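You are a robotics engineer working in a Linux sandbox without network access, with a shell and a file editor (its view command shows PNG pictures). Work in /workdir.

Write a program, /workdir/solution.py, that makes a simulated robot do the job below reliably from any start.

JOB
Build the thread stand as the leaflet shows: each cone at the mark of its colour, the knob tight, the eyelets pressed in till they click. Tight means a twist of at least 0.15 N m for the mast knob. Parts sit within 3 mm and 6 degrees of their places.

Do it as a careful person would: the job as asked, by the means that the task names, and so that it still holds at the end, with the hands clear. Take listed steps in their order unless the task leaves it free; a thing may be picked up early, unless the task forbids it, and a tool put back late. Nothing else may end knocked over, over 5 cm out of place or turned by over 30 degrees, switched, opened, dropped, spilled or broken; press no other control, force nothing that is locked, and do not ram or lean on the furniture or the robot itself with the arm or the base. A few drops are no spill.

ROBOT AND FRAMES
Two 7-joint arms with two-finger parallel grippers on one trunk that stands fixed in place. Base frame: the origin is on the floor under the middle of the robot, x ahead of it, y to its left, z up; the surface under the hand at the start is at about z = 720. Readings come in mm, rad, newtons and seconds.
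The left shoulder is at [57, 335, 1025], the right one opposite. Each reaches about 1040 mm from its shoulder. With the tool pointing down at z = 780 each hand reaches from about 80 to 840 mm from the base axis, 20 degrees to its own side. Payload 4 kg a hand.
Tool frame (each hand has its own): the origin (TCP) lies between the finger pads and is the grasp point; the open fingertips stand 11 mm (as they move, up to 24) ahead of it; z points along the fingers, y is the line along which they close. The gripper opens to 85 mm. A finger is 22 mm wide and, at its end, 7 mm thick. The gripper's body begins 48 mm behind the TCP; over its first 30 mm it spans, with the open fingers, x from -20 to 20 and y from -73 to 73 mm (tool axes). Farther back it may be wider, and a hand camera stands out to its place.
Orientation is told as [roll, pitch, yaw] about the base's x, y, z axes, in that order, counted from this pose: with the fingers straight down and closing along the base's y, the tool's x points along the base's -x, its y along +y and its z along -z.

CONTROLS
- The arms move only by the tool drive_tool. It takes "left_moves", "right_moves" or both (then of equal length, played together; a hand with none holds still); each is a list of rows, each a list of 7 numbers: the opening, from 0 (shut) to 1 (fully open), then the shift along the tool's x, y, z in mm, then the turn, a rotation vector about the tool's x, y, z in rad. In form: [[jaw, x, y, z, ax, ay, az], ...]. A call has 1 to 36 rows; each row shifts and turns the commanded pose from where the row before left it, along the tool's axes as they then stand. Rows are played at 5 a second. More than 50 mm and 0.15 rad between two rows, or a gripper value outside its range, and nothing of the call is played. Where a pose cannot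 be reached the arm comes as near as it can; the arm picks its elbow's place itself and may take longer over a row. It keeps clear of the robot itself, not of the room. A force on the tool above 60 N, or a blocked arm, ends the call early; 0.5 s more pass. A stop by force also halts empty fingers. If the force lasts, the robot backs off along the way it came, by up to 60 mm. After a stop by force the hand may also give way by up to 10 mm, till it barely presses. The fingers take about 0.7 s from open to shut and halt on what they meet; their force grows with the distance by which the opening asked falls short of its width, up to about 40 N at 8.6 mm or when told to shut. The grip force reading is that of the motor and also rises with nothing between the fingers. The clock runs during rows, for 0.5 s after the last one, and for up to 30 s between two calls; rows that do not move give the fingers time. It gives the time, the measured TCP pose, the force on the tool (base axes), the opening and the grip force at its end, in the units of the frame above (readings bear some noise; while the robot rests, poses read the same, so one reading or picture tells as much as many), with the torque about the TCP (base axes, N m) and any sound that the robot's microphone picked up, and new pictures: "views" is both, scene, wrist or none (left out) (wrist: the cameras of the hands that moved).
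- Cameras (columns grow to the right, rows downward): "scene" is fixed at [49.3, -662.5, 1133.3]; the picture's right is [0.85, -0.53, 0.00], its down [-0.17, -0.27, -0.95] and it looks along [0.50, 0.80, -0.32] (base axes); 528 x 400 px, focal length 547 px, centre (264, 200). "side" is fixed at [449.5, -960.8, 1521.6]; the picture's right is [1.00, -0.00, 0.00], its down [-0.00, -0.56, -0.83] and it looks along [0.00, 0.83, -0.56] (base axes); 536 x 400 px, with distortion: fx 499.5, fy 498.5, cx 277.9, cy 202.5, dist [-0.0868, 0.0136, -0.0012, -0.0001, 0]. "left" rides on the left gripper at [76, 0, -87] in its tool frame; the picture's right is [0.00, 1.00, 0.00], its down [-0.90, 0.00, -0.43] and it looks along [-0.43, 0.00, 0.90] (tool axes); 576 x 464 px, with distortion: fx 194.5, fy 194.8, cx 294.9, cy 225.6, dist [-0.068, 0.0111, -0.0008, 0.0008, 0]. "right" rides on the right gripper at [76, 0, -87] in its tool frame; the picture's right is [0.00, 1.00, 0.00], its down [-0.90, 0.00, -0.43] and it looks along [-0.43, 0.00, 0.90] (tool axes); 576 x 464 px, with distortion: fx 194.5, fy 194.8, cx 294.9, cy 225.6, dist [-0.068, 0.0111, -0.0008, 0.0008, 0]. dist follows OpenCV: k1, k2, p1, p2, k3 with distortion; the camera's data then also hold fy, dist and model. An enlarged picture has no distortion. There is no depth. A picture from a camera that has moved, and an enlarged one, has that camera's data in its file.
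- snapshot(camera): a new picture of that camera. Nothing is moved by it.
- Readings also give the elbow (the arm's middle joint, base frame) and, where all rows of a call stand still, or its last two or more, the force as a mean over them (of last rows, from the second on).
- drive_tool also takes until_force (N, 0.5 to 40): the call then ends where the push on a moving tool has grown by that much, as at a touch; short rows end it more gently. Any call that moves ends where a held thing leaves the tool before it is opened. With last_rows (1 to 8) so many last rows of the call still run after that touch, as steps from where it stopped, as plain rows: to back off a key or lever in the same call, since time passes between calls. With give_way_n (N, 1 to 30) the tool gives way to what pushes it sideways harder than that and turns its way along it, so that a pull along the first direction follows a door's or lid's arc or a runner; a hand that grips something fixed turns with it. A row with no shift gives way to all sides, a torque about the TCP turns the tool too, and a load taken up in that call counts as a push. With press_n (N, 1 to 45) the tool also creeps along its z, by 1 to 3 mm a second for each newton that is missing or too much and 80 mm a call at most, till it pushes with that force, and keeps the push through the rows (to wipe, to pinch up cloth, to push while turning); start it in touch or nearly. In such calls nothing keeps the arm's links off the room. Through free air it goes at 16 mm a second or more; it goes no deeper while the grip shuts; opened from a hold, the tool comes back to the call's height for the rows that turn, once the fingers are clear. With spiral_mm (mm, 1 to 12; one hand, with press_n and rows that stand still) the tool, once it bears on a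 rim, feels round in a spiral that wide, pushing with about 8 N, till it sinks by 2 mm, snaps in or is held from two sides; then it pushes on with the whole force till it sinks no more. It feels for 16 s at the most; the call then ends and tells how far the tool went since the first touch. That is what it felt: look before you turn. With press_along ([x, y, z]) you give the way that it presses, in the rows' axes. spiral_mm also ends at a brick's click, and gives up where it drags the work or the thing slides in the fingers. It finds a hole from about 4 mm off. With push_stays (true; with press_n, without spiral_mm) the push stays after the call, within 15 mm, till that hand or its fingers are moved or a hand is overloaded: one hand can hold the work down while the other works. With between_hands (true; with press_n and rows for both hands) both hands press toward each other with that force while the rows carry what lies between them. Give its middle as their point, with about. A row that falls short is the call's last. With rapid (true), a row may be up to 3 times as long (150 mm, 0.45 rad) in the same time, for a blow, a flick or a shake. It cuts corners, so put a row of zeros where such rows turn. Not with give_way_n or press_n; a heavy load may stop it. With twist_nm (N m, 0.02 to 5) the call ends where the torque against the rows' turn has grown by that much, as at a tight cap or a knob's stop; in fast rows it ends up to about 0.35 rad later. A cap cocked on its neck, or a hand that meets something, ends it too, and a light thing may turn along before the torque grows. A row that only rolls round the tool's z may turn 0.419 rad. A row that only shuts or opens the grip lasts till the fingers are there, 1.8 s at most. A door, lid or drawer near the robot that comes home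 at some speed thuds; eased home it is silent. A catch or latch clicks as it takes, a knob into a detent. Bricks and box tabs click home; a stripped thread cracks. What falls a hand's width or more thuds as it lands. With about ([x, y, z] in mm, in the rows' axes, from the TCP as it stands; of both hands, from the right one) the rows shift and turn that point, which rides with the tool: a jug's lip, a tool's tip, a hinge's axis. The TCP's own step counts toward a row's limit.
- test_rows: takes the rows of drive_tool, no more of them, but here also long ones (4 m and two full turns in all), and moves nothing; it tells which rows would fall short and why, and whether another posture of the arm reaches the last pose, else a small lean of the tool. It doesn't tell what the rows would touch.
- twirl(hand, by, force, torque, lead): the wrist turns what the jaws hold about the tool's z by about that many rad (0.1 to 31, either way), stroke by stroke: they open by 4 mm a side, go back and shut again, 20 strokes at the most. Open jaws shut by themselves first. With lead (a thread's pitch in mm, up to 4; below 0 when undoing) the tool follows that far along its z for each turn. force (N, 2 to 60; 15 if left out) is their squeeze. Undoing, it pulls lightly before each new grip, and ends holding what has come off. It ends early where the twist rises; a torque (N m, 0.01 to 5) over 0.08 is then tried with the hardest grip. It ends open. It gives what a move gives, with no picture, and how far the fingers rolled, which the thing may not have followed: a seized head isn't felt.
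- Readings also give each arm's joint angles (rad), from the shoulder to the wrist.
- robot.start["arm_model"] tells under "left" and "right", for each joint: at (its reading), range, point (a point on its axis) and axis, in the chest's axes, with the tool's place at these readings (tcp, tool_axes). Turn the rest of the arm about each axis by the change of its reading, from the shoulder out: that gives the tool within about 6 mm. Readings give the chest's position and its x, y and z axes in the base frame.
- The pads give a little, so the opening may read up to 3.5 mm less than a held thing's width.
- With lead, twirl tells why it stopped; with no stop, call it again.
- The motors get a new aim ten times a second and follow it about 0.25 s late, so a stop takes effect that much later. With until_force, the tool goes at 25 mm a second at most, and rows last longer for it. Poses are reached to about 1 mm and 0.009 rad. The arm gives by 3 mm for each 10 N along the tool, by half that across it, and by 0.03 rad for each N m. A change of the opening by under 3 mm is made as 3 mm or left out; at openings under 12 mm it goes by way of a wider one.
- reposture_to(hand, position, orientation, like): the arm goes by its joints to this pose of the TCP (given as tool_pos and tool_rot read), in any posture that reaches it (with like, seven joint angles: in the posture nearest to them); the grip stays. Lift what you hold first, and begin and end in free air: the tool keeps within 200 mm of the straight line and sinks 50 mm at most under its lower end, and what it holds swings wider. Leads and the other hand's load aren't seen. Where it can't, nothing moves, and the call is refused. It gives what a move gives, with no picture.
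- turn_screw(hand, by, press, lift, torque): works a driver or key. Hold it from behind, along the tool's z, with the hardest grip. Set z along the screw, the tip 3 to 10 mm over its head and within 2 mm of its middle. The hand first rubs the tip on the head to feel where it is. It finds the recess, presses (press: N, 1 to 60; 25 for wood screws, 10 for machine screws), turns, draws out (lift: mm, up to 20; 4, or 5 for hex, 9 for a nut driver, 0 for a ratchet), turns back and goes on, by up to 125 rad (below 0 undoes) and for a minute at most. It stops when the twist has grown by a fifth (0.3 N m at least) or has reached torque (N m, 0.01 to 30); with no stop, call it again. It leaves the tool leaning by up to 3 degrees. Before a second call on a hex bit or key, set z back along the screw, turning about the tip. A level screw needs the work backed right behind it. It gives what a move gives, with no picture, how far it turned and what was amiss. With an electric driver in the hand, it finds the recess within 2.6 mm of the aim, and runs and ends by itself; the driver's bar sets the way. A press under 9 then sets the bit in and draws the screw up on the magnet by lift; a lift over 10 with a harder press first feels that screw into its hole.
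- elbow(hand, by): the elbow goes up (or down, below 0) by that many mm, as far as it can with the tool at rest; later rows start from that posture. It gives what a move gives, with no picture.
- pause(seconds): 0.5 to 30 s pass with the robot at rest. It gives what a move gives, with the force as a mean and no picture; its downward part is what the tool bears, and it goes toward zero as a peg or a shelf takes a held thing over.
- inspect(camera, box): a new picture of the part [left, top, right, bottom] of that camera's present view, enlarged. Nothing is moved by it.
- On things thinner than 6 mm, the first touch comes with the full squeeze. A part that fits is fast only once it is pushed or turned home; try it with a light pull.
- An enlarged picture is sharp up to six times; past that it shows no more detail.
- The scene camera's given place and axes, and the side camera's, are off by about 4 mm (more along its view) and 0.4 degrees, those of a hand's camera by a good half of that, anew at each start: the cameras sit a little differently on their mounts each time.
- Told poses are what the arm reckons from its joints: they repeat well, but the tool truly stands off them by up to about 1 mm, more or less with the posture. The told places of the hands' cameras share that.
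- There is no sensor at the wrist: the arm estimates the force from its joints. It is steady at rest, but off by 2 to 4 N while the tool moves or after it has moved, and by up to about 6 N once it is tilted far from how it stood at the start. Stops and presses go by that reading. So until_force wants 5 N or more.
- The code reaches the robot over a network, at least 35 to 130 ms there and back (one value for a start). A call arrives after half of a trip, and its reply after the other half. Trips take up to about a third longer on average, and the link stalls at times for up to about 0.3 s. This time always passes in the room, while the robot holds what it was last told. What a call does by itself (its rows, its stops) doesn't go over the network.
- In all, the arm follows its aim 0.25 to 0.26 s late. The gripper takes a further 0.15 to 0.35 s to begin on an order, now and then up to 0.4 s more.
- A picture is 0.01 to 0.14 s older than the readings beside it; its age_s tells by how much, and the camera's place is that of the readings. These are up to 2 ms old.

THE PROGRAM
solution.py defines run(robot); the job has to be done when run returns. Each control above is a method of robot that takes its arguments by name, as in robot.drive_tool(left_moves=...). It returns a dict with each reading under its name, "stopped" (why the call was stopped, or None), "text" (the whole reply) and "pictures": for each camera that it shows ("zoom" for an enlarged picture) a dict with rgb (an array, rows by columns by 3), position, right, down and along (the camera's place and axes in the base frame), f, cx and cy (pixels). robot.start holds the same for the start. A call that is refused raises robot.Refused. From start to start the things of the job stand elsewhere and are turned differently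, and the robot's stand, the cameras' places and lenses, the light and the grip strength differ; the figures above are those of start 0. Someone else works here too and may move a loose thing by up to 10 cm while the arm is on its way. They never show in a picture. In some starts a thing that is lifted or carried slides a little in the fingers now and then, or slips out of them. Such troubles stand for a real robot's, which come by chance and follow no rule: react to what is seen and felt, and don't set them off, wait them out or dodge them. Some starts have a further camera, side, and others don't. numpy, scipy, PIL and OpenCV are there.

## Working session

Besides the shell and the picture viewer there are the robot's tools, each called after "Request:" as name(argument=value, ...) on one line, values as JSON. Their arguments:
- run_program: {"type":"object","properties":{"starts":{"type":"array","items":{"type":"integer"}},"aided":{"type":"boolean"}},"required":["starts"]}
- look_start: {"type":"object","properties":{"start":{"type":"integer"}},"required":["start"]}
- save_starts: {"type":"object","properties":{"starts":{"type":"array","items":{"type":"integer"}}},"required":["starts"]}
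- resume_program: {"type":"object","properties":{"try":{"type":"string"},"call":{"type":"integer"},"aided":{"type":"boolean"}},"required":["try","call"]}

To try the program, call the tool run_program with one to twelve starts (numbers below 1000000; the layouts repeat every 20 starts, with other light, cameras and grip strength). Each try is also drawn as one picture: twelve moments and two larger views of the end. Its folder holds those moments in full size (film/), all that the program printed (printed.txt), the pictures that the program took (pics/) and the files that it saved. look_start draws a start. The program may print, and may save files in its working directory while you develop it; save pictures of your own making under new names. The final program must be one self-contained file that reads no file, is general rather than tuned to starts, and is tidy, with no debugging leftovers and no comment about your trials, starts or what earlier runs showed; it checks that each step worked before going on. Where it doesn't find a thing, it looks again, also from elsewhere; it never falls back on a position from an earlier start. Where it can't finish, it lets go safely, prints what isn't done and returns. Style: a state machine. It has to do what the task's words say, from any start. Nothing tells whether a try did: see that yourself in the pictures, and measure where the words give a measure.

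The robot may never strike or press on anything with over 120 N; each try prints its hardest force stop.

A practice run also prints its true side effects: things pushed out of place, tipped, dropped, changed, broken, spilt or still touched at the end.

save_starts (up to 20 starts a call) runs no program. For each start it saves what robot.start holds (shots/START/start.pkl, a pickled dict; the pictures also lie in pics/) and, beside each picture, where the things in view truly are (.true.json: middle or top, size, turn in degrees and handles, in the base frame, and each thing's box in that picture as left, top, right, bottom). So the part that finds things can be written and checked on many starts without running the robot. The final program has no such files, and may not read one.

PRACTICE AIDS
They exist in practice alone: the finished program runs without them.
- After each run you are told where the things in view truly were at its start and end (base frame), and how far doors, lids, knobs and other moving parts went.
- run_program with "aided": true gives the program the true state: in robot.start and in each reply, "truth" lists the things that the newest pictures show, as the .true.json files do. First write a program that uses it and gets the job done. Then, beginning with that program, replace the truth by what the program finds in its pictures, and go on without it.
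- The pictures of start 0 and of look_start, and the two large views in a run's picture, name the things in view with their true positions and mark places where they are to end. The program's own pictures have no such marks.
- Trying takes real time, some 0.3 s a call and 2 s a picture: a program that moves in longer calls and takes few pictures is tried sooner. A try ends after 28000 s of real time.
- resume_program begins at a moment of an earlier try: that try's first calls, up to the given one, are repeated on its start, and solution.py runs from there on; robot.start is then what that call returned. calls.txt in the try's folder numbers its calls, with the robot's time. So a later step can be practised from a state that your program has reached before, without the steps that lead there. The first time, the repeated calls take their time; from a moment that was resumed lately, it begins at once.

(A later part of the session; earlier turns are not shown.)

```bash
        hand.pause()
        if not -5 < hand.opening - kind.width < 4:
            raise Trouble(f"the {kind.name} is not in the fingers")
        view = hand.look(thing.points, 8)
        pose = fit([view], self.held_model(view.tool.inverse() @ thing.pose), thing.pose,
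                   on_table(kind, thing.pose, 1.0), 3.0, self.scene.solids(thing))[0]
        hand.load, hand.span, hand.hold = thing, hand.opening, view.tool.inverse() @ pose
        move.gripped = hand.hold
        move.seeming = self.fit_in_hand(view, move.gripped, self.scene.solids(thing))
        if thing is self.step.thing:
            return self.fasten
        thing.put(pose)
        threaded = abs(self.scene.base.pose.inverse()(pose.p)[0]) < 10
        hand.rise(SPINDLE_TOP if threaded else 40.0)
        return self.carry

    def carry(self):
        move, hand = self.move, self.move.hand
        goal = move.over(move.entry + move.gap)
        if move.host and move.host.kind is UPPER_MAST:
            # From straight above, the guide arm would hide the mast.
            goal = goal.moved(vec(0, 40 * hand.side))
        self.travel(hand, goal)
        return self.line_up

    def line_up(self):
        move, hand = self.move, self.move.hand
        for _ in range(3):
            self.check_hold()
            if move.host and not self.sight(move.host):
                chart = self.table_chart([hand.look()])
                if move.host is not self.scene.base or not self.scene.follow_up(chart, move.host):
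                    raise Trouble(f"the {move.host.kind.name} is not where it was")
            goal = move.over(move.entry + move.gap)
            if hand.seen.distance(goal) < 6:
                break
            hand.settle(goal, hand.hold.p, 2.0)
        return self.insert

    def insert(self):
        move, hand, kind = self.move, self.move.hand, self.move.thing.kind
        if not hand.follow([move.over(move.entry + 3) @ hand.bias.inverse()], 5.0, until_force=7):
            hand.settle(move.over(move.entry + 3), hand.hold.p, 0.4 if move.host else 1.5)
        # A pad is let go just over the plate, where the palm is still clear of the spindle.
        end = {PAD: 1.5, KNOB: THREAD_START - 2, EYELET: 0.5}.get(kind, -3.0) if move.host else -2.0
        hand.shift(move.axis * (end - move.height), 2.5 if move.host else 1.5, until_force=7)
        hand.pause()
        if not move.host:
            return self.let_go
        if kind is EYELET:
            self.sight(move.host)
        if move.height > max(end, 0) + 4:
            return self.try_again
        self.step.thing = move.thing
        move.thing.put(hand.held, move.host)
        return self.fasten

    def try_again(self):
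        """The part stands on a rim: it is lined up anew, and the second time the hand feels for the hole."""
        move, hand = self.move, self.move.hand
        move.misses += 1
        if move.misses == 2 and move.host is self.scene.base and move.thing.kind is not PAD:
            hand.play([np.zeros(6)] * 2, press_n=8, spiral_mm=6, press_along=(-move.axis @ hand.aim.R).tolist())
            hand.aim = hand.pose
            hand.pause()
            if move.height < 4:
                self.step.thing = move.thing
                move.thing.put(hand.held, move.host)
                return self.fasten
        hand.shift(move.axis * (move.entry + move.gap - move.height), 8.0)
        if move.misses > 3:
            raise Trouble(f"the {move.thing.kind.name} does not go in")
        return self.line_up

    def fasten(self):
        return {KNOB: self.screw, EYELET: self.press}.get(self.step.kind, self.let_go)

    def screw(self):
        """Runs the knob down stroke by stroke until it takes the twist."""
        move, hand = self.move, self.move.hand
        seat, grasp, height = move.target, hand.hold.inverse(), move.height
        angle = (seat.inverse() @ hand.held).yaw

        def tool(yaw):
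            return seat @ Pose.upright(UP * max(height, 0), yaw) @ grasp @ hand.bias.inverse()

        def limit(way):
            yaw = angle
            while hand.arm.slack(tool(yaw + way)) > -2 and abs(hand.arm.winding(tool(yaw + way)) - np.pi) < deg(160):
                yaw += way
            return yaw

        first, last = limit(0.05), limit(-0.05)
        if first - last < 0.6:
            raise Trouble("there is no room to turn the knob")
        height, twists = min(height, THREAD_START), None
        while height > -2.5 * THREAD_PITCH:
            if angle - last < 0.07:
                hand.open_to(KNOB.width + 15)
                grasp = move.grasp
                hand.go([tool(yaw) for yaw in np.linspace(angle, first, int((first - angle) / 0.4) + 2)])
                hand.open_to(KNOB.width - 12)
                angle, twists = first, twists and []
            if twists is None:
                count = int((angle - last) / (0.4 if height > 1.6 * THREAD_PITCH else 0.11)) + 1
                turns, poses = np.linspace(angle, last, count + 1)[1:], []
                for yaw in turns:
                    height -= (angle - last) / count * THREAD_PITCH / (2 * np.pi)
                    poses.append(tool(yaw))
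                if hand.follow(poses, twist_nm=0.25):
                    twists = []
                    reached = last + (((seat.inverse() @ hand.seen @ grasp.inverse()).yaw - last + 0.2) % (2 * np.pi)) - 0.2
                    height += (reached - last) * THREAD_PITCH / (2 * np.pi)
                    angle = reached
                else:
                    angle = last
                continue
            angle -= 0.06
            height -= 0.06 * THREAD_PITCH / (2 * np.pi)
            hand.follow([tool(angle)])
            hand.pause()
            twists.append(hand.torque @ seat.R[:, 2])
            if len(twists) >= 3 and np.mean(twists[-3:]) >= KNOB_TWIST:
                move.thing.put(seat, move.host)
                return self.let_go
            if len(twists) > 14 and np.mean(twists[-6:]) < 0.12:
                twists = None
        raise Trouble("the knob does not get tight")

    def press(self):
        """Presses the eyelet home, and tries it with a light pull."""
        move, hand = self.move, self.move.hand
        rest, axis = hand.aim.moved(-move.axis * move.height), move.axis
        for force in EYELET_PUSHES:
            depth = 0.0
            for _ in range(8):
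                short = force - hand.force @ axis
                if short < 1.5:
                    break
                depth += np.clip(0.55 * short, 2, 12)
                if hand.follow([rest.moved(-axis * depth)], 3.0):
                    break
                hand.pause()
            hand.follow([rest], 5.0)
            hand.follow([rest.moved(axis * 5)], 1.5, until_force=8)
            fast = self.sight(move.host) and move.height < 2.2
            hand.follow([rest.moved(-axis * 2)], 2.5)
            if fast:
                hand.follow([rest], 2.5)
                move.thing.put(move.target, move.host)
                return self.let_go
        raise Trouble("the eyelet does not go home")

    def let_go(self):
        move, hand = self.move, self.move.hand
        thing, kind = move.thing, move.thing.kind
        if not move.host:
            thing.put(move.target.moved((hand.held.p - move.target.p) * (1, 1, 0)))
        hand.open_to(kind.width + FINGER_ROOM)
        hand.rise(max(clear_rise(kind, thing.pose, hand.aim), move.entry if kind.period > np.pi else 0) + 17)
        return self.finish if self.verdict else self.check if move.host else self.choose

    def check(self):
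        """Looks whether the part stays at its place with the hand off it."""
        step, move = self.step, self.move
        thing, kind = move.thing, move.thing.kind
        thing.pose = move.target
        if kind in (KNOB, EYELET):
            self.sight(move.host)
        sway = 0.5 if move.host is self.scene.base else 3.0
        ways = leeway((sway, sway, 2), (0.01 * sway, 0.01 * sway, 0.02))
        pose, support = refit([move.hand.look(thing.points, 14)], kind, thing.pose, ways, 4 * sway, self.scene.solids(thing))
        if support < SEEN or abs((pose.p - move.target.p) @ move.axis) > PLACE_TOLERANCE:
            step.thing = None
            raise Trouble(f"the {kind.name} is not at its place")
        thing.pose, step.done = pose, True
        self.mistaken.clear()
        return self.choose

    # -- when something is amiss

    def recover(self):
        """Gets the hands empty and clear."""
        for hand in self.hands:
            hand.aim = hand.pose
            thing = hand.load
            if thing and not any(thing is step.thing for step in self.steps):
                hand.rise(30.0)
                self.move = self.plan_set_down(hand)
                return self.carry
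            if hand.pose.distance(hand.rest) > 15:
                hand.open_to(max(hand.opening, self.move.thing.kind.width if self.move else 0) + FINGER_ROOM)
                hand.rise(50.0)
                hand.go(route(hand, hand.rest, self.scene.obstacles(*[self.move.thing] if self.move else [])))
                hand.unwind(hand.rest)
        if self.verdict:
            return self.report
        if not self.steps:
            return self.find_base
        self.missing = self.missing or (self.move and self.move.thing)
        return self.search if self.missing else self.choose

    def plan_set_down(self, hand):
        thing, grasp = hand.load, hand.hold.inverse()
        kind, solids = thing.kind, self.scene.obstacles(thing)
        rest = min(kind.rests, key=lambda pose: np.linalg.norm(pose.R[2] - hand.held.R[2]))
        ends = [Pose.upright(place, yaw) @ rest for place in self.scene.free_places(thing) for yaw in np.arange(0, 6.2, deg(30))]
        costs = [strain(hand, end @ grasp, 40.0, kind.width + FINGER_ROOM, solids) for end in ends]
        if min(costs, default=np.inf) == np.inf:
            raise GiveUp(f"there is no room to put the {kind.name} down")
        move = Move(hand, thing, grasp, ends[int(np.argmin(costs))], gap=25.0)
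        move.gripped, move.seeming = self.move.gripped, self.move.seeming
        return move

    def search(self):
        """Looks for a part round the place where it was last known, and then all over the table."""
        scene, thing, self.missing = self.scene, self.missing, None
        place = vec(*thing.points.mean(0)[:2], TABLE)
        for step in self.steps:
            if step.thing is thing:
                step.thing, step.done = None, False
        scene.things.remove(thing)
        try:
            views = self.look_near(place)
            found = self.find(thing.kind, Chart(views, place - 200, place + 200))
            if not found:
                views += [view for hand in self.hands for view in self.look_round(hand, 25.0 * len(self.mistaken))]
                found = self.find(thing.kind, self.table_chart(views))
        finally:
            scene.things.append(thing)
        if not found:
            self.missing = thing
            raise Trouble(f"the {thing.kind.name} was not found")
        pose, host, step = found
        thing.put(pose, host)
        if step:
            step.thing, step.done = thing, thing.kind not in (KNOB, EYELET)
        return self.choose

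    def find(self, kind, chart):
        """The pose of a part that a chart shows, what it sits in, and the step whose seat that is."""
        scene, found = self.scene, []
        for anchor in (scene.base, scene.rack):
            scene.follow_up(chart, anchor)
        solids = scene.solids()
        seats = [(step.target, step.host.thing, step) for step in self.steps
                 if step.kind is kind and step.host.thing and not step.thing]
        seats += [(scene.rack.pose @ Pose(place), scene.rack, None) for other, place in RACK_PLACES if other is kind
                  and not any(t.host is scene.rack and np.linalg.norm(t.seat.p - place) < 15 for t in scene.things)]
        for seat, host, step in seats:
            guess = seat.raised(THREAD_START / 2 if kind is KNOB else 0)
            pose, support = refit(chart.views, kind, guess, leeway((2, 2, 2), (0.02, 0.02, 0.05)), 8, solids)
            if abs(pose.p[2] - guess.p[2]) < PLACE_TOLERANCE + 1:
                found.append((support, pose, host, step))
        for level in (0, PLATE, RACK_TOP):
            poses = [pose.raised(level) for pose in lies_of(kind)]
            found += [(merit, pose, None, None) for merit, pose in scene.spot(chart, kind, poses, tries=4)]
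        found = [entry for entry in found if sum(entry[1].distance(pose) < 8 for pose in self.mistaken) < 2]
        merit, *best = max(found, key=lambda entry: entry[0], default=(0,))
        return best if merit > FOUND else None

    # -- the end

    def review(self):
        """Looks over the finished stand."""
        hand, scene = self.move.hand, self.scene
        self.reviews += 1
        views = self.look_near(scene.base.pose((-40, 0, 0)), np.vstack([step.thing.points for step in self.steps]))
        for step in self.steps if self.reviews < 3 else []:
            thing, solids = step.thing, scene.solids(step.thing)
            if max(shown(view, thing.kind, thing.pose, solids) for view in views) > 0.5:
                pose, support = refit(views, thing.kind, thing.pose, leeway((3, 3, 1), (0.03, 0.03, 0.03)), 12, solids)
                if support < 0.3:
                    self.step, self.missing = step, thing
                    return self.search
                thing.pose = pose
        return self.finish

    def finish(self):
        for hand in self.hands:
            self.travel(hand, hand.rest)
        return self.report

    def report(self):
        undone = [step.kind.name for step in self.steps if not step.done] if self.steps else ["all parts"]
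        if undone:
            print(f"Not finished, because {self.verdict}. Not in place: {', '.join(undone)}.")
        else:
            print("The thread stand is built.")

    # -- looking

    def look_from(self, hand, place, height, points=None):
        """A view from over a place, or from as near to that as is clear; None if there is none."""
        solids, body = self.scene.obstacles(), hand_shape(round(hand.opening))[1]
        for rise, yaw in itertools.product((0, 40, 80), (90, 40, 140)):
            tool = hand.camera_over(place, height + rise, hand.side * deg(yaw))
            if strain(hand, tool, 0, hand.opening, []) < np.inf and gap(solids, tool(body), CLEARANCE) >= CLEARANCE:
                self.travel(hand, tool)
                return hand.look(points)
        return None

    def look_round(self, hand, aside=0.0):
        """Whole views of one hand's side of the table."""
        middle = self.scene.base.pose.p
        views = [self.look_from(hand, middle + vec(x + aside, hand.side * (y + aside)), 960)
                 for x, y in ((-170, 40), (-170, 260), (60, 260))]
        return [view for view in views if view]

    def look_near(self, place, points=None):
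        """Enlarged views of the table round a place."""
        hand = min(self.hands, key=lambda h: np.linalg.norm(h.arm.shoulder - place))
        points = circle(160, 0, count=8) + place if points is None else points
        views = [self.look_from(hand, place + vec(x, hand.side * y), 960, points) for x, y in ((10, 60), (-90, 10), (-10, -70))]
        return [view for view in views if view]

    def table_chart(self, views):
        middle = self.scene.base.pose.p
        return Chart(views, middle - (380, 480, 0), middle + (380, 480, 0))

    def sight(self, host):
        """Looks where the base, or a part of the swaying mast, is now; False if it is not there."""
        hand, kind = self.move.hand, host.kind
        if hand.load:
            hand.load.pose = hand.held
        if host is self.scene.base:
            points, ways = block(118, 200, PLATE, SPINDLE_TOP, 10), on_table(kind, host.pose, 2.0)
        else:
            points = np.maximum(kind.corners, (-np.inf, -np.inf, kind.height - 60))
            lever = host.pose.p - self.scene.base.pose((SOCKET_X, 0, 80))
            ways = np.vstack([leeway((0, 0, 0), (0.02, 0.02, 0), lever=lever),
                              leeway((1, 1, 1.5 if kind.period > np.pi else 0.4), (0.015, 0.015, 0.03))])
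        view, solids = hand.look(host.pose(points), 12), self.scene.solids(host)
        if shown(view, kind, host.pose, solids) < 0.12:
            return True
        pose, support = refit([view], kind, host.pose, ways, 12, solids)
        if support >= SEEN:
            host.pose = pose
        return support >= SEEN

    def held_model(self, hold):
        return self.move.thing.kind.held_model(hold.R[1] * (1, 1, 0), self.move.hand.opening)

    def fit_in_hand(self, view, hold, solids=(), slack=1.0):
        """The hold as a view shows it, and the support for that. Parts slide down and swing in the fingers."""
        tool = view.tool
        part, closing = tool @ hold, tool.R[:, 1]
        axes = np.column_stack([np.cross(closing, UP), closing, UP])
        ways = leeway((0.4 * slack, 0.3, 3.0), (0.008, 0.04 * slack, 0.008), axes, part.p - tool((0, 0, 15)))
        part, support = fit([view], self.held_model(hold), part, ways, 4.0, solids)
        return tool.inverse() @ part, support

    def check_hold(self):
        """Looks how the part has shifted in the fingers since it was gripped."""
        move, hand = self.move, self.move.hand
        view = hand.look(hand.held(move.thing.kind.corners), 10)
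        seeming, first_support = move.seeming
        hold, support = self.fit_in_hand(view, move.gripped)
        if support < 0.8 * first_support:
            down, pivot = -UP @ view.tool.R, Pose((0, 0, 15))
            guesses = [(pivot @ Pose(R=turn((0, deg(swing), 0))) @ pivot.inverse() @ move.gripped).moved(down * slide)
                       for slide in range(0, 21, 4) for swing in range(-20, 21, 5)]
            scores = [slide_to_match([view], self.held_model(g), view.tool @ g, 1.5)[0] for g in guesses]
            hold, support = max((hold, support), self.fit_in_hand(view, guesses[int(np.argmax(scores))], slack=3.0),
                                key=lambda entry: entry[1])
        if support >= 0.55 * first_support:
            hand.hold = hold @ seeming.inverse() @ move.gripped
        elif move.host:
            raise Trouble(f"the {move.thing.kind.name} is askew in the fingers")

    # -- moving

    def travel(self, hand, goal):
        for other in self.hands:
            if other is not hand and other.aim.distance(other.rest) > 15:
                other.go(route(other, other.rest, self.scene.obstacles()))
        hand.go(route(hand, goal, self.scene.obstacles(hand.load)))


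def likeliest(found, kind):
    if not found:
        raise Trouble(f"the {kind.name} was not found")
    return found[0][1]


def run(robot):
    Job(robot).run()
E
cat t2.py
```

```text
from tools import *
exec(open('p5_chart.py').read()); exec(open('p6_scene.py').read())
import time
GA=GUIDE_ARM; BASE=base_kind(THREADS); out=[]
for s in map(int,sys.argv[1:]):
    t0=time.time(); lens={}; A=views(f'00[678]_start{s}',lens); b=basepose(s)
    line=f'{s} '
    for h in SIDE:
        C=[v for v in A if v.tag=='calib' and v.hand==h]
        p,sup=fit(C,BASE.model,b,on_table(BASE),8,lens=lens[h]); line+=f'cal {sup:.2f} '
    V=[v for v in A if v.tag=='survey']
    ch=Chart(V,b.p-(330,480,0),b.p+(330,480,0))
    sc=Scene(); sc.base=sc.add(BASE,p)
    g=ch.guesses(LEAFLET,turns_of(LEAFLET,0,deg(9),deg(1.5)),2); sc.leaflet=sc.add(LEAFLET,g[0][1]); line+=f'leaf {g[0][0]:.2f}/{g[1][0]:.2f} {(g[0][1].p-b.p)[:2].round()} {np.degrees(g[0][1].yaw):.0f} '
    for n,k in [('thread eyelet',FULL_RACK)]+[(n,KINDS[n]) for n in('guide arm','blue thread cone','red thread cone','yellow thread cone','rubber pad','cone holder','mast knob','mast coupler')]:
        T=[truepose(t) for t in truths(s) if t['name']==n]
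        F=sc.spot(ch,k,turns_of(k),tries=len(T)+3)
        F+=[(0,Pose())]*3
        ok=all(min(np.linalg.norm((p.p-t.p)[:2])+(20*abs(wrap(p.yaw-t.yaw,k.period)) if k.period else 0) for t in T)<4 for m,p in F[:len(T)])
        line+=f"{k.name[:6]}{'' if ok else '!!!'}:{F[len(T)-1][0]:.2f}/{F[len(T)][0] if len(F)>len(T) else 0:.2f} ".replace('0.','.')
        for m,p in F[:len(T)]: sc.add(k,p)
    print(line,round(time.time()-t0))
    im=ortho(V,Pose(b.p),ext=(-100,350,-400,400),step=2)
    for q in sc.leaflet.pose([(0,-210,0),(0,210,0)])-b.p: cv2.circle(im,(int((400-q[1])/2),int((350-q[0])/2)),4,(255,0,255),1)
    cv2.imwrite(f'/tmp/l{s}.png',im)
```

```bash
cd /workdir/dev; ls -la . old; wc -l p*.py dbg.py; cat build.sh; cat dbg.py; cat res.py
```

```text
.:
total 252
drwxr-xr-x 3 agent agent  4096 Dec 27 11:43 .
drwxr-xr-x 7 agent agent  4096 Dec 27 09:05 ..
-rwxr-xr-x 1 agent agent   601 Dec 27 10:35 build.sh
-rw-r--r-- 1 agent agent  1275 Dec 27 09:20 c1.py
-rw-r--r-- 1 agent agent  1285 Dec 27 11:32 c10.py
-rw-r--r-- 1 agent agent  2564 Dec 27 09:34 c2.py
-rw-r--r-- 1 agent agent   855 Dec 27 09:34 c3.py
-rw-r--r-- 1 agent agent   688 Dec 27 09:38 c4.py
-rw-r--r-- 1 agent agent  1384 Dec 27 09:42 c5.py
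-rw-r--r-- 1 agent agent   937 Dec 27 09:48 c6.py
-rw-r--r-- 1 agent agent   354 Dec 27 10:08 c7.py
-rw-r--r-- 1 agent agent   688 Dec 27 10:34 c8.py
-rw-r--r-- 1 agent agent  1247 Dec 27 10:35 c9.py
-rw-r--r-- 1 agent agent  5545 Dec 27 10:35 dbg.py
-rw-r--r-- 1 agent agent  1815 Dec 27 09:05 e1.py
-rw-r--r-- 1 agent agent  1400 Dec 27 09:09 e2.py
-rw-r--r-- 1 agent agent  1703 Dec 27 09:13 e3.py
-rw-r--r-- 1 agent agent  1105 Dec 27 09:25 e4.py
-rw-r--r-- 1 agent agent  1378 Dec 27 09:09 kin.py
-rw-r--r-- 1 agent agent   457 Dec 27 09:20 lens2.pkl
-rw-r--r-- 1 agent agent  4380 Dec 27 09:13 lib0.py
drwxr-xr-x 2 agent agent  4096 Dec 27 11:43 old
-rw-r--r-- 1 agent agent  1475 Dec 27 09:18 ortho.py
-rw-r--r-- 1 agent agent  2730 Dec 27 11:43 p1_geom.py
-rw-r--r-- 1 agent agent  7420 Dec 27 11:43 p2_models.py
-rw-r--r-- 1 agent agent  3999 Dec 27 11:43 p2_pieces.py
-rw-r--r-- 1 agent agent 10456 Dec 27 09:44 p3_vision.py
-rw-r--r-- 1 agent agent 10764 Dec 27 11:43 p4_hand.py
-rw-r--r-- 1 agent agent  5975 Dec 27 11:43 p5_chart.py
-rw-r--r-- 1 agent agent  5063 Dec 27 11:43 p6_scene.py
-rw-r--r-- 1 agent agent  7591 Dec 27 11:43 p7_plan.py
-rw-r--r-- 1 agent agent 31410 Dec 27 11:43 p8_job.py
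-rw-r--r-- 1 agent agent  6767 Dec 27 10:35 r.py
-rw-r--r-- 1 agent agent   575 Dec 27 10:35 res.py
-rw-r--r-- 1 agent agent   736 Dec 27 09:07 show.py
-rw-r--r-- 1 agent agent   757 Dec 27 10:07 sv.py
-rw-r--r-- 1 agent agent  1233 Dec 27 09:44 t1.py
-rw-r--r-- 1 agent agent  1677 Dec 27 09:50 t2.py
-rw-r--r-- 1 agent agent   937 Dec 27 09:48 t3.py
-rw-r--r-- 1 agent agent   702 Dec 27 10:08 t4.py
-rw-r--r-- 1 agent agent  6645 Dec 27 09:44 tools.py
-rw-r--r-- 1 agent agent    87 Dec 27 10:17 x1.py
-rw-r--r-- 1 agent agent  3504 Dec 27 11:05 x2.py
-rw-r--r-- 1 agent agent  2586 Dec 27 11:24 x3.py

old:
total 88
drwxr-xr-x 2 agent agent  4096 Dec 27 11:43 .
drwxr-xr-x 3 agent agent  4096 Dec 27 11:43 ..
-rw-r--r-- 1 agent agent  5545 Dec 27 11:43 dbg.py
-rw-r--r-- 1 agent agent  2378 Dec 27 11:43 p1_geom.py
-rw-r--r-- 1 agent agent  5853 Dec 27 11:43 p2_models.py
-rw-r--r-- 1 agent agent  3979 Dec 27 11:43 p2_pieces.py
-rw-r--r-- 1 agent agent 10456 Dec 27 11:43 p3_vision.py
-rw-r--r-- 1 agent agent  9723 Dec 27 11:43 p4_hand.py
-rw-r--r-- 1 agent agent  5290 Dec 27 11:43 p5_chart.py
-rw-r--r-- 1 agent agent  2944 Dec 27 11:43 p6_scene.py
-rw-r--r-- 1 agent agent  3485 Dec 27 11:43 p7_plan.py
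-rw-r--r-- 1 agent agent 13291 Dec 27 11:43 p8_job.py
  104 p1_geom.py
  135 p2_models.py
   90 p2_pieces.py
  212 p3_vision.py
  239 p4_hand.py
  111 p5_chart.py
  115 p6_scene.py
  157 p7_plan.py
  635 p8_job.py
   95 dbg.py
 1893 total
#!/bin/bash
cd /workdir/dev
cat p1_geom.py p2_pieces.py p2_models.py p3_vision.py p4_hand.py p5_chart.py p6_scene.py p7_plan.py p8_job.py > /workdir/solution.py
if [ "$1" != final ]; then
  [ -n "$1" ] && cat "$@" >> /workdir/solution.py
  echo "STATES='$(python3 -c "
import re;s=open('p8_job.py').read();print(' '.join(sorted(set(re.findall(r'(?:return|state =|else) self\.(\w+)\b(?![(.\[])',s)))))")'" >> /workdir/solution.py
  cat dbg.py >> /workdir/solution.py
fi
python3 -c "import ast;ast.parse(open('/workdir/solution.py').read())"; python3 -m pyflakes /workdir/solution.py 2>/dev/null | head


import pickle,traceback,time,re
np.set_printoptions(suppress=True,linewidth=200,precision=2)
LOG=[]; TAG=['']; TXT=[]; JOB=[None]; CALLS=[0]
def say(*a):
    j=JOB[0]; TXT.append(f"[{CALLS[0]} {j.hands[0].readings['time_s'] if j else 0:.0f}s] "+' '.join(str(x) for x in a))
def ps(p): return f"{p.p} yaw {np.degrees(p.yaw):.1f} tilt {np.degrees(p.tilt):.1f}"
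_view=Hand.view
def _v(self,picture):
    p=dict(picture); p['rgb']=cv2.imencode('.jpg',p['rgb'],[cv2.IMWRITE_JPEG_QUALITY,97,cv2.IMWRITE_JPEG_SAMPLING_FACTOR,cv2.IMWRITE_JPEG_SAMPLING_FACTOR_444])[1].tobytes()
    LOG.append(dict(tag=TAG[0],hand=self.name,pic=p,mount=(self.lens.mount.p,self.lens.mount.R),err=(self.lens.error.p,self.lens.error.R),width=self.opening,tool=(self.pose.p,self.pose.R),t=self.readings.get('time_s'),fits=[]))
    v=_view(self,picture); v.index=len(LOG)-1; return v
Hand.view=_v
_fit=fit
def fit(views,model,pose,ways,reach=3.0,solids=(),lens=None):
    p,s=_fit(views,model,pose,ways,reach,solids,lens)
    if len(views)<3 or lens:
        n=0
        for v in views:
            e=Edges(v,model,p,solids); n+=len(e.points)
            LOG[v.index]['fits'].append(dict(px=v.project(p(e.points)),start=(pose.p,pose.R),pose=(p.p,p.R),support=s,ways=ways,reach=reach))
        say(f"  fit v{[v.index for v in views]} sup {s:.2f} n {n} moved {p.p-pose.p} {np.degrees(turn_vector(p.R@pose.R.T)).round(1)}")
    return p,s
_note=Hand.note
def _n(self,reply):
    if reply['stopped']: say('  STOP',reply['stopped'][:90],'F',reply[self.name+'_force'],'at',reply[self.name+'_tool_pos'])
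    for m in re.findall(r'(?im)^.*(?:sound|click|thud|crack|fell short|falls short).*$',reply['text']): say('  HEARD',m[:200])
    return _note(self,reply)
Hand.note=_n
_settle=Hand.settle; _pause=Hand.pause
def _s(self,tool,point=(0,0,0),within=.5):
    E=[]
    def rec():
        c=self.seen.inverse()@tool; E.append(f"{(tool(point)-self.seen(point)).round(1)}{np.linalg.norm(turn_vector(c.R))*1000:.0f}")
    def p(seconds=.5): _pause(self,seconds); rec()
    self.pause=p
    try: _settle(self,tool,point,within)
    finally: del self.pause; E and say('  settle',len(E),E[-1])
Hand.settle=_s
SAVED={}; SAVE_AT=('choose','search','review','recover')
def kinds_by_name(job):
    K={k.name:k for k in [PAD,HOLDER,*CONES.values(),LOWER_MAST,COUPLER,UPPER_MAST,KNOB,EYELET,RACK,LEAFLET]}
    K['base']=base_kind(job.colours); K['guide arm']=guide_arm_kind(job.colours); return K
def pr(p): return (p.p.tolist(),p.R.tolist())
def dump(job,name):
    sc=job.scene; T=sc.things; ix=lambda t: T.index(t) if t in T else None
    return dict(call=CALLS[0],state=name,colours=job.colours,things=[(t.kind.name,pr(t.seat),ix(t.host)) for t in T],base=ix(sc.base),rack=ix(sc.rack),
      room=pr(sc.room.pose),steps=[ix(s.thing) for s in job.steps],thing=ix(job.thing),hand=job.hand and job.hand.name,step=job.steps.index(job.step) if job.step else None,
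      hands={h.name:dict(mount=pr(h.lens.mount),err=pr(h.lens.error),aim=pr(h.aim),jaw=h.jaw) for h in job.hands},
      start={k:job.robot.start[k] for k in ('arm_model','chest position','chest axes')})
def restore(job,S):
    sc=job.scene; job.colours=S['colours']; K=kinds_by_name(job)
    for n,p,h in S['things']: sc.add(K[n],Pose(*p))
    for t,(n,p,h) in zip(sc.things,S['things']): t.host=None if h is None else sc.things[h]
    sc.base,sc.rack,sc.room=sc.things[S['base']],sc.things[S['rack']],Thing(ROOM,Pose(*S['room']))
    job.steps=leaflet_steps(sc.base,job.colours,K['guide arm'])
    for s,i in zip(job.steps,S['steps']): s.thing=None if i is None else sc.things[i]
    job.thing=None if S['thing'] is None else sc.things[S['thing']]; job.step=None if S['step'] is None else job.steps[S['step']]
    for h in job.hands:
        d=S['hands'][h.name]; h.lens.mount=Pose(*d['mount']); h.lens.error=Pose(*d['err']); h.jaw=d['jaw']
        if d['aim']: h.aim=Pose(*d['aim'])
        if h.name==S['hand']: job.hand=h
    return getattr(job,globals().get('RESUME_STATE') or S['state'])
RESUME=globals().get('RESUME')
if RESUME: CALLS[0]=RESUME['call']; Job.wake=lambda self: restore(self,RESUME)
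class Counted:
    def __init__(s,r): s.r=r; s.start={**(RESUME['start'] if RESUME else {}),**r.start}; s.Refused=r.Refused
    def __getattr__(s,n):
        f=getattr(s.r,n)
        def g(**k): CALLS[0]+=1; return f(**k)
        return g
def _wrap(name):
    f=getattr(Job,name)
    def g(self,*a,**k):
        JOB[0]=self; TAG[0]=name+(':'+self.step.kind.name if self.step else '')
        extra=''
        if name in('carry','insert','let_go','screw','press') and self.hold is not None:
            h=self.hand; extra=f"w {h.opening:.1f} F {h.force} hold {self.hold.p}"
            if name in('let_go','screw','press'): extra+=' inseat '+ps(self.seat().inverse()@h.seen@self.hold)
        if name=='approach': extra=f"{self.hand.name} {ps(self.thing.pose@self.grasp)} seat_yaw {np.degrees(self.seat_yaw):.0f}"
        if name=='choose' and self.thing is not None: extra='local '+ps(self.thing.seat)
        say(TAG[0],extra)
        if name in SAVE_AT: SAVED[CALLS[0]]=dump(self,name)
        return f(self,*a,**k)
    g.__name__=name; setattr(Job,name,g)
for _k in STATES.split():
    if hasattr(Job,_k): _wrap(_k)
_run=run
def run(robot):
    try: _run(Counted(robot))
    except BaseException as e:
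        say(traceback.format_exc()); print('EXC',repr(e)[:200],TAG[0])
    finally:
        pickle.dump(LOG,open('log.pkl','wb')); pickle.dump(SAVED,open('saved.pkl','wb')); open('log.txt','w').write('\n'.join(TXT)+'\n')
# usage: res.py run call  -> writes r.py
import sys,pickle,glob,numpy as np
S=pickle.load(open(glob.glob(f'/workdir/runs/{sys.argv[1]}')[0]+'/saved.pkl','rb'))
if len(sys.argv)<3: print({k:(v['state'],sum(i is not None for i in v['steps'])) for k,v in S.items()}); sys.exit()
def plain(o):
    if isinstance(o,dict): return {k:plain(v) for k,v in o.items()}
    if isinstance(o,(list,tuple,np.ndarray)): return [plain(v) for v in o]
    return o.item() if isinstance(o,np.generic) else o
open('/workdir/dev/r.py','w').write('\nRESUME='+repr(plain(S[int(sys.argv[2])]))+'\n')
```

```bash
cd /workdir/dev; cat p1_geom.py p2_pieces.py p2_models.py
```

```text
"""Builds the thread stand: pads, holders, cones, masts, guide arm, knob and eyelets.

Lengths are in mm, angles in rad, forces in N; places are in the robot's base frame
unless a name says otherwise.
"""
import functools
import itertools

import cv2
import numpy as np
from scipy import ndimage
from scipy.spatial import ConvexHull
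from scipy.spatial.transform import Rotation

TABLE = 720.0
UP = np.array([0.0, 0.0, 1.0])
TOOL_DOWN = np.diag([-1.0, 1.0, -1.0])
SIDE = {"left": 1, "right": -1}
deg = np.radians


class Trouble(Exception):
    """A step did not work; it may work when it is tried again."""


class Dropped(Trouble):
    """The part has left the fingers."""


class GiveUp(Exception):
    """The job cannot be carried on."""


# ---------------------------------------------------------------- poses

def turn(vector):
    """The matrix of a rotation vector."""
    return cv2.Rodrigues(np.asarray(vector, float))[0]


def turn_vector(matrix):
    return Rotation.from_matrix(matrix).as_rotvec()


def wrap(angle, period=2 * np.pi):
    return (angle + period / 2) % period - period / 2


def vec(x, y, z=0.0):
    return np.array([x, y, z], float)


def heading(angle):
    return vec(np.cos(angle), np.sin(angle))


class Pose:
    """A place p and axes R (as columns)."""

    def __init__(self, p=(0, 0, 0), R=None):
        self.p = np.array(p, float)
        self.R = np.eye(3) if R is None else np.array(R, float)

    @staticmethod
    def upright(p, yaw=0.0):
        return Pose(p, turn(UP * yaw))

    @staticmethod
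    def tool(p, yaw):
        """A tool that points straight down."""
        return Pose(p, turn(UP * yaw) @ TOOL_DOWN)

    def __call__(self, points):
        return np.asarray(points, float) @ self.R.T + self.p

    def __matmul__(self, other):
        return Pose(self(other.p), self.R @ other.R)

    def inverse(self):
        return Pose(-self.R.T @ self.p, self.R.T)

    def moved(self, shift):
        return Pose(self.p + shift, self.R)

    def raised(self, height):
        return self.moved(UP * height)

    def nudged(self, change):
        """Shifted by change[:3] and turned by change[3:], both in the outer axes."""
        return Pose(self.p + change[:3], turn(change[3:]) @ self.R)

    def distance(self, other):
        """How far apart two poses are, a turn counting as it moves a point 100 mm away."""
        return float(np.linalg.norm(self.p - other.p) + 100 * np.linalg.norm(turn_vector(self.R.T @ other.R)))

    @property
    def yaw(self):
        return float(np.arctan2(-self.R[0, 1], self.R[1, 1]))

    @property
    def tilt(self):
        """How far the z axis is from pointing up."""
        return float(np.arccos(np.clip(self.R[2, 2], -1, 1)))


# ---------------------------------------------------------------- convex shapes

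# The way in which red, green and blue change at the edge of a patch of each colour.
SHADES = {None: (0, 0, 0), "metal": (0, 0, 0), "grey": (-0.5, -0.2, 0.4), "dark": (-0.33, -0.33, -0.33),
          "hole": (-0.33, -0.33, -0.33), "white": (-0.1, 0.1, 0.7), "red": (0.6, -0.6, 0.0), "yellow": (0.3, 0.3, -0.6),
          "blue": (-0.6, 0.0, 0.6), "green": (-0.6, 0.6, 0.0)}


class Piece:
    """A convex piece of a model.

    Outlines that lie against a solid of their own or a higher layer do not show. A flat
    piece shows only from the side that it faces. A piece of weight 0 is not looked for.
    """

    def __init__(self, corners, colour=None, layer=0, weight=1.0, facing=UP):
        self.corners = np.asarray(corners, float)
        self.solid = np.ptp(self.corners @ facing) > 1e-6
        self.colour, self.layer, self.weight, self.facing = colour, layer, weight, facing

    def planes(self):
        few = self.corners[::3] if len(self.corners) >= 96 else self.corners
        return np.unique(ConvexHull(few).equations.round(5), axis=0)

    def skin(self, spacing):
        """Points spread over the surface."""
        points = []
        for a, b, c in self.corners[ConvexHull(self.corners).simplices]:
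            count = int(np.ceil(max(map(np.linalg.norm, (b - a, c - a, c - b))) / spacing))
            u, v = np.array([(i, j) for i in range(count + 1) for j in range(count + 1 - i)]).T / count
            points.append(a + u[:, None] * (b - a) + v[:, None] * (c - a))
        points = np.vstack([self.corners, *points])
        return points[np.unique(np.round(points / spacing), axis=0, return_index=True)[1]]


class Solid:
    """A solid piece at its place in the room."""

    def __init__(self, piece, pose):
        self.corners = pose(piece.corners)
        self.low, self.high = self.corners.min(0), self.corners.max(0)
        self.normals = piece.planes[:, :3] @ pose.R.T
        self.offsets = piece.planes[:, 3] - self.normals @ pose.p

    def gap(self, points, limit):
        """About how far the nearest of the points is, up to a limit; below 0 if it is inside."""
        near = points[np.all((points > self.low - limit) & (points < self.high + limit), axis=1)]
        return min(limit, (near @ self.normals.T + self.offsets).max(1).min()) if len(near) else limit

    def hides(self, eye, points, margin=1.0):
        """Which of the points lie behind it."""
        rays = points - eye
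        length = np.linalg.norm(rays, axis=1)
        rate = rays / length[:, None] @ self.normals.T
        when = (margin - self.normals @ eye - self.offsets) / np.where(np.abs(rate) < 1e-9, 1e-9, rate)
        enter = np.where(rate < 0, when, 0).max(1, initial=0)
        leave = np.where(rate < 0, np.inf, when).min(1)
        return enter < np.minimum(leave, length - 2.5 * margin)


def solids_of(model, pose):
    return [Solid(piece, pose) for piece in model if piece.solid]


def circle(radius, z, x=0.0, y=0.0, count=48):
    angles = np.linspace(0, 2 * np.pi, count, endpoint=False)
    return np.column_stack([x + radius * np.cos(angles), y + radius * np.sin(angles), np.full(count, z)])


def oblong(depth, width, z, x=0.0, y=0.0, corner=0.0):
    signs = ((1, 1), (-1, 1), (-1, -1), (1, -1))
    return np.vstack([circle(corner, z, x + a * (depth / 2 - corner), y + b * (width / 2 - corner),
                             16 if corner else 1) for a, b in signs])


def drum(*rings, x=0.0, y=0.0):
    """A round solid from the radius and height of its rings."""
    return np.vstack([circle(radius, z, x, y) for radius, z in rings])


def post(*squares):
    """A square solid from the width and height of its sections."""
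    return np.vstack([oblong(width, width, z) for width, z in squares])


def block(depth, width, low, high, x=0.0, y=0.0):
    return np.vstack([oblong(depth, width, low, x, y), oblong(depth, width, high, x, y)])


# ---------------------------------------------------------------- the parts

PITCH = 78.0
PLATE = 14.0
SPINDLE_TOP = 84.0
SOCKET_X, SOCKET_TOP = 54.0, 54.0
PAD_HEIGHT = 8.6
ROWS = (-PITCH, 0.0, PITCH)
THREADS = ("yellow", "red", "blue")


class Kind:
    """A kind of part. Its model stands on z = 0 as it does in the finished stand.

    grip is the height of the TCP over the foot when it is held, width what the fingers then
    span, and period the turn after which it looks the same (0: it is round). A reversible
    part has two ends that are alike.
    """

    def __init__(self, name, model, grip=0.0, width=0.0, period=0.0, reversible=False, probes=None):
        self.name, self.model, self.probes = name, model, probes
        self.grip, self.width, self.period, self.reversible = grip, width, period, reversible
        self.corners = np.vstack([piece.corners for piece in model])
        self.height = self.corners[:, 2].max()

    def skin(self):
        return np.vstack([piece.skin(7.0) for piece in self.model if piece.solid])

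    def symmetries(self):
        """The poses, in its own axes, in which the part is the same."""
        spins = [Pose.upright((0, 0, 0), yaw) for yaw in np.arange(0, 2 * np.pi - 1e-6, self.period or deg(15))]
        flip = Pose(UP * self.height, turn((0, np.pi, 0)))
        return spins + [flip @ spin for spin in spins if self.reversible]

    def rests(self):
        """The poses in which it can lie on a level surface at the origin, the upright one first."""
        solid = [piece.corners for piece in self.model if piece.solid]
        centre = np.average([c.mean(0) for c in solid], axis=0, weights=[ConvexHull(c).volume for c in solid])
        outline = self.corners[:, ::2].round(3)
        outline = outline[ConvexHull(outline).vertices]
        poses = [Pose()]
        for a, b in zip(outline, np.roll(outline, -1, 0)):
            length, angle = np.linalg.norm(b - a), np.arctan2(*(b - a)[::-1])
            if length > 6 and 1 < (centre[::2] - a) @ (b - a) / length < length - 1 and abs(angle) > 0.1:
                lying = Pose(R=turn((0, angle, 0)))
                poses.append(lying.moved(-vec(lying(centre)[0], 0, lying(self.corners)[:, 2].min())))
        return [pose for pose in poses if not (self.reversible and pose.tilt > 3)]

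    def held_model(self, closing, opening):
        """The model in the hand's shade, where only holes keep their shade. A pad gives along closing."""
        squash = np.clip(1 - (opening + 1.1) / self.width, 0, 0.05) if self is PAD else 0.0
        stretch = np.diag([1 + 1.4 * squash] * 2 + [1]) - 2.4 * squash * np.outer(closing, closing)
        return [Piece(piece.corners @ stretch, None if piece.colour in ("white", "grey") else piece.colour,
                      piece.layer, piece.weight) for piece in self.model]


def base_kind(colours):
    """The base, about the foot of its middle spindle; x points to the socket."""
    model = [Piece(block(118, 240, 0, PLATE, 10.5), weight=0),
             Piece(block(24, 24, PLATE, SOCKET_TOP, SOCKET_X), layer=1, weight=0),
             Piece(oblong(24, 24, SOCKET_TOP, SOCKET_X), layer=2, weight=0.5)]
    for colour, y in zip(colours, ROWS):
        model += [Piece(oblong(12, 36, PLATE, -37, y, 2.5), colour, 1),
                  Piece(drum((3, PLATE), (3, SPINDLE_TOP - 2.5), (1.5, SPINDLE_TOP), y=y), layer=3, weight=0.5)]
    return Kind("base", model, period=2 * np.pi)


def guide_arm_kind(colours):
    """The guide arm, about the foot of its hub."""
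    model = [Piece(block(24, 184, 0, 10, -SOCKET_X), "dark"), Piece(block(30, 24, 0, 10, -27), "dark"),
             Piece(post((24, 0), (24, 20)), "dark"), Piece(oblong(8.2, 8.2, 19), "hole", 1, 0.5)]
    for colour, hole, dot in zip(colours, ROWS, (-60, -18, 60)):
        model += [Piece(circle(6, 10, -SOCKET_X, dot), colour, 1), Piece(circle(5, 9.5, -SOCKET_X, hole), "hole", 1, 0.5)]
    return Kind("guide arm", model, grip=26, width=24, period=2 * np.pi)


def cone_kind(colour):
    model = [Piece(drum((26.7, 2), (17.8, 97.5)), colour), Piece(drum((9.9, 97.5), (9.4, 108)), layer=1),
             Piece(circle(7.6, 108), "hole", 2)]
    return Kind(f"{colour} cone", model, grip=75, width=44)


PAD = Kind("pad", [Piece(drum((27, 0), (27, PAD_HEIGHT)), "grey"), Piece(circle(3.55, PAD_HEIGHT), "hole", 1)],
           grip=22.6, width=54, reversible=True)
HOLDER = Kind("cone holder", [Piece(drum((17.2, 0), (13.2, 40)), "white"), Piece(circle(3.45, 40), "hole", 1)],
              grip=38, width=31)
CONES = {colour: cone_kind(colour) for colour in THREADS}
LOWER_MAST = Kind("lower mast", [Piece(post((10, 0), (12, 1), (12, 119), (10, 120)), "metal"),
                                 Piece(oblong(11, 11, 119.5), layer=1, weight=0.5)],
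                  grip=112, width=12, period=np.pi / 2, reversible=True)
COUPLER = Kind("coupler", [Piece(post((23, 0), (23, 64)), "dark"), Piece(oblong(14.4, 14.4, 64), layer=1, weight=0.5)],
               grip=58, width=23, period=np.pi / 2, reversible=True)
UPPER_MAST = Kind("threaded mast", [Piece(post((10, 0), (12, 1), (12, 110)), "metal"),
                                    Piece(post((8, 110), (8, 129), (7, 129.5))),
                                    Piece(drum((2.8, 129.5), (2.8, 140.5), (2, 141.5)))],
                  grip=101, width=12, period=np.pi / 2)
KNOB = Kind("knob", [Piece(drum((13.9, 3.8), (13.9, 14.7)), "green"), Piece(circle(3.25, 14.7), "hole", 1),
                     Piece(drum((8, 0), (8, 3.8)), weight=0)], grip=26.5, width=27.5)
EYELET = Kind("eyelet", [Piece(drum((8, 9), (8, 17.5), (6.5, 19)), "white"),
                         Piece(drum((4, 0), (5, 1.5), (5, 9)), "white")], grip=35.5, width=16)
THREAD_PITCH = 1.0
THREAD_START = 5.7

# The rack, about the foot of its first eyelet; x runs along it to the masts.
RACK_TOP = 32.0
RACK = Kind("rack", [Piece(block(206.5, 53.5, 0, RACK_TOP, 76.7), weight=0.3)], period=2 * np.pi)
RACK_PLACES = [(EYELET, vec(x, 0, RACK_TOP - 9)) for x in (0, 35, 70)]
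RACK_PLACES += [(LOWER_MAST, vec(111.5, 0, 7)), (UPPER_MAST, vec(157.5, 0, 7))]


def rack_with(places):
    """The rack as it looks with parts in it."""
    parts = [Piece(piece.corners + place, piece.colour, piece.layer + 1, piece.weight)
             for kind, place in places for piece in kind.model if piece is not EYELET.model[1]]
    return Kind("rack", RACK.model + parts, period=2 * np.pi)


# The leaflet on its prop, about the middle of its foot.
LEAFLET = Kind("leaflet", [Piece([(x, y, z) for x, z in ((-2, 0), (150, 268), (190, 0)) for y in (-214, 214)])],
               period=2 * np.pi,
               probes=[("white", [(8, y, 15) for y in range(-200, 201, 25)], [(-9, y, 0) for y in range(-200, 201, 25)])]
               + [("white", [(x, side * 204, x * 1.75 + 2) for x in (5, 10, 15)],
                   [(x, side * 218, x * 1.75 + 2) for x in (0, 3, 6)]) for side in (1, -1)])

# The table with the wall behind it, about a point on its middle line.
TABLE_DEPTH = 590.0
ROOM = Kind("table", [Piece(block(100, 3000, 0, 1200, TABLE_DEPTH / 2 + 50)), Piece(block(TABLE_DEPTH, 3000, -40, 0))],
            period=2 * np.pi,
            probes=[("wood", *[[(side * (TABLE_DEPTH / 2 + out), y, 0) for y in range(-300, 301, 20)] for out in (-7, 7)])
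                    for side in (1, -1)])
```

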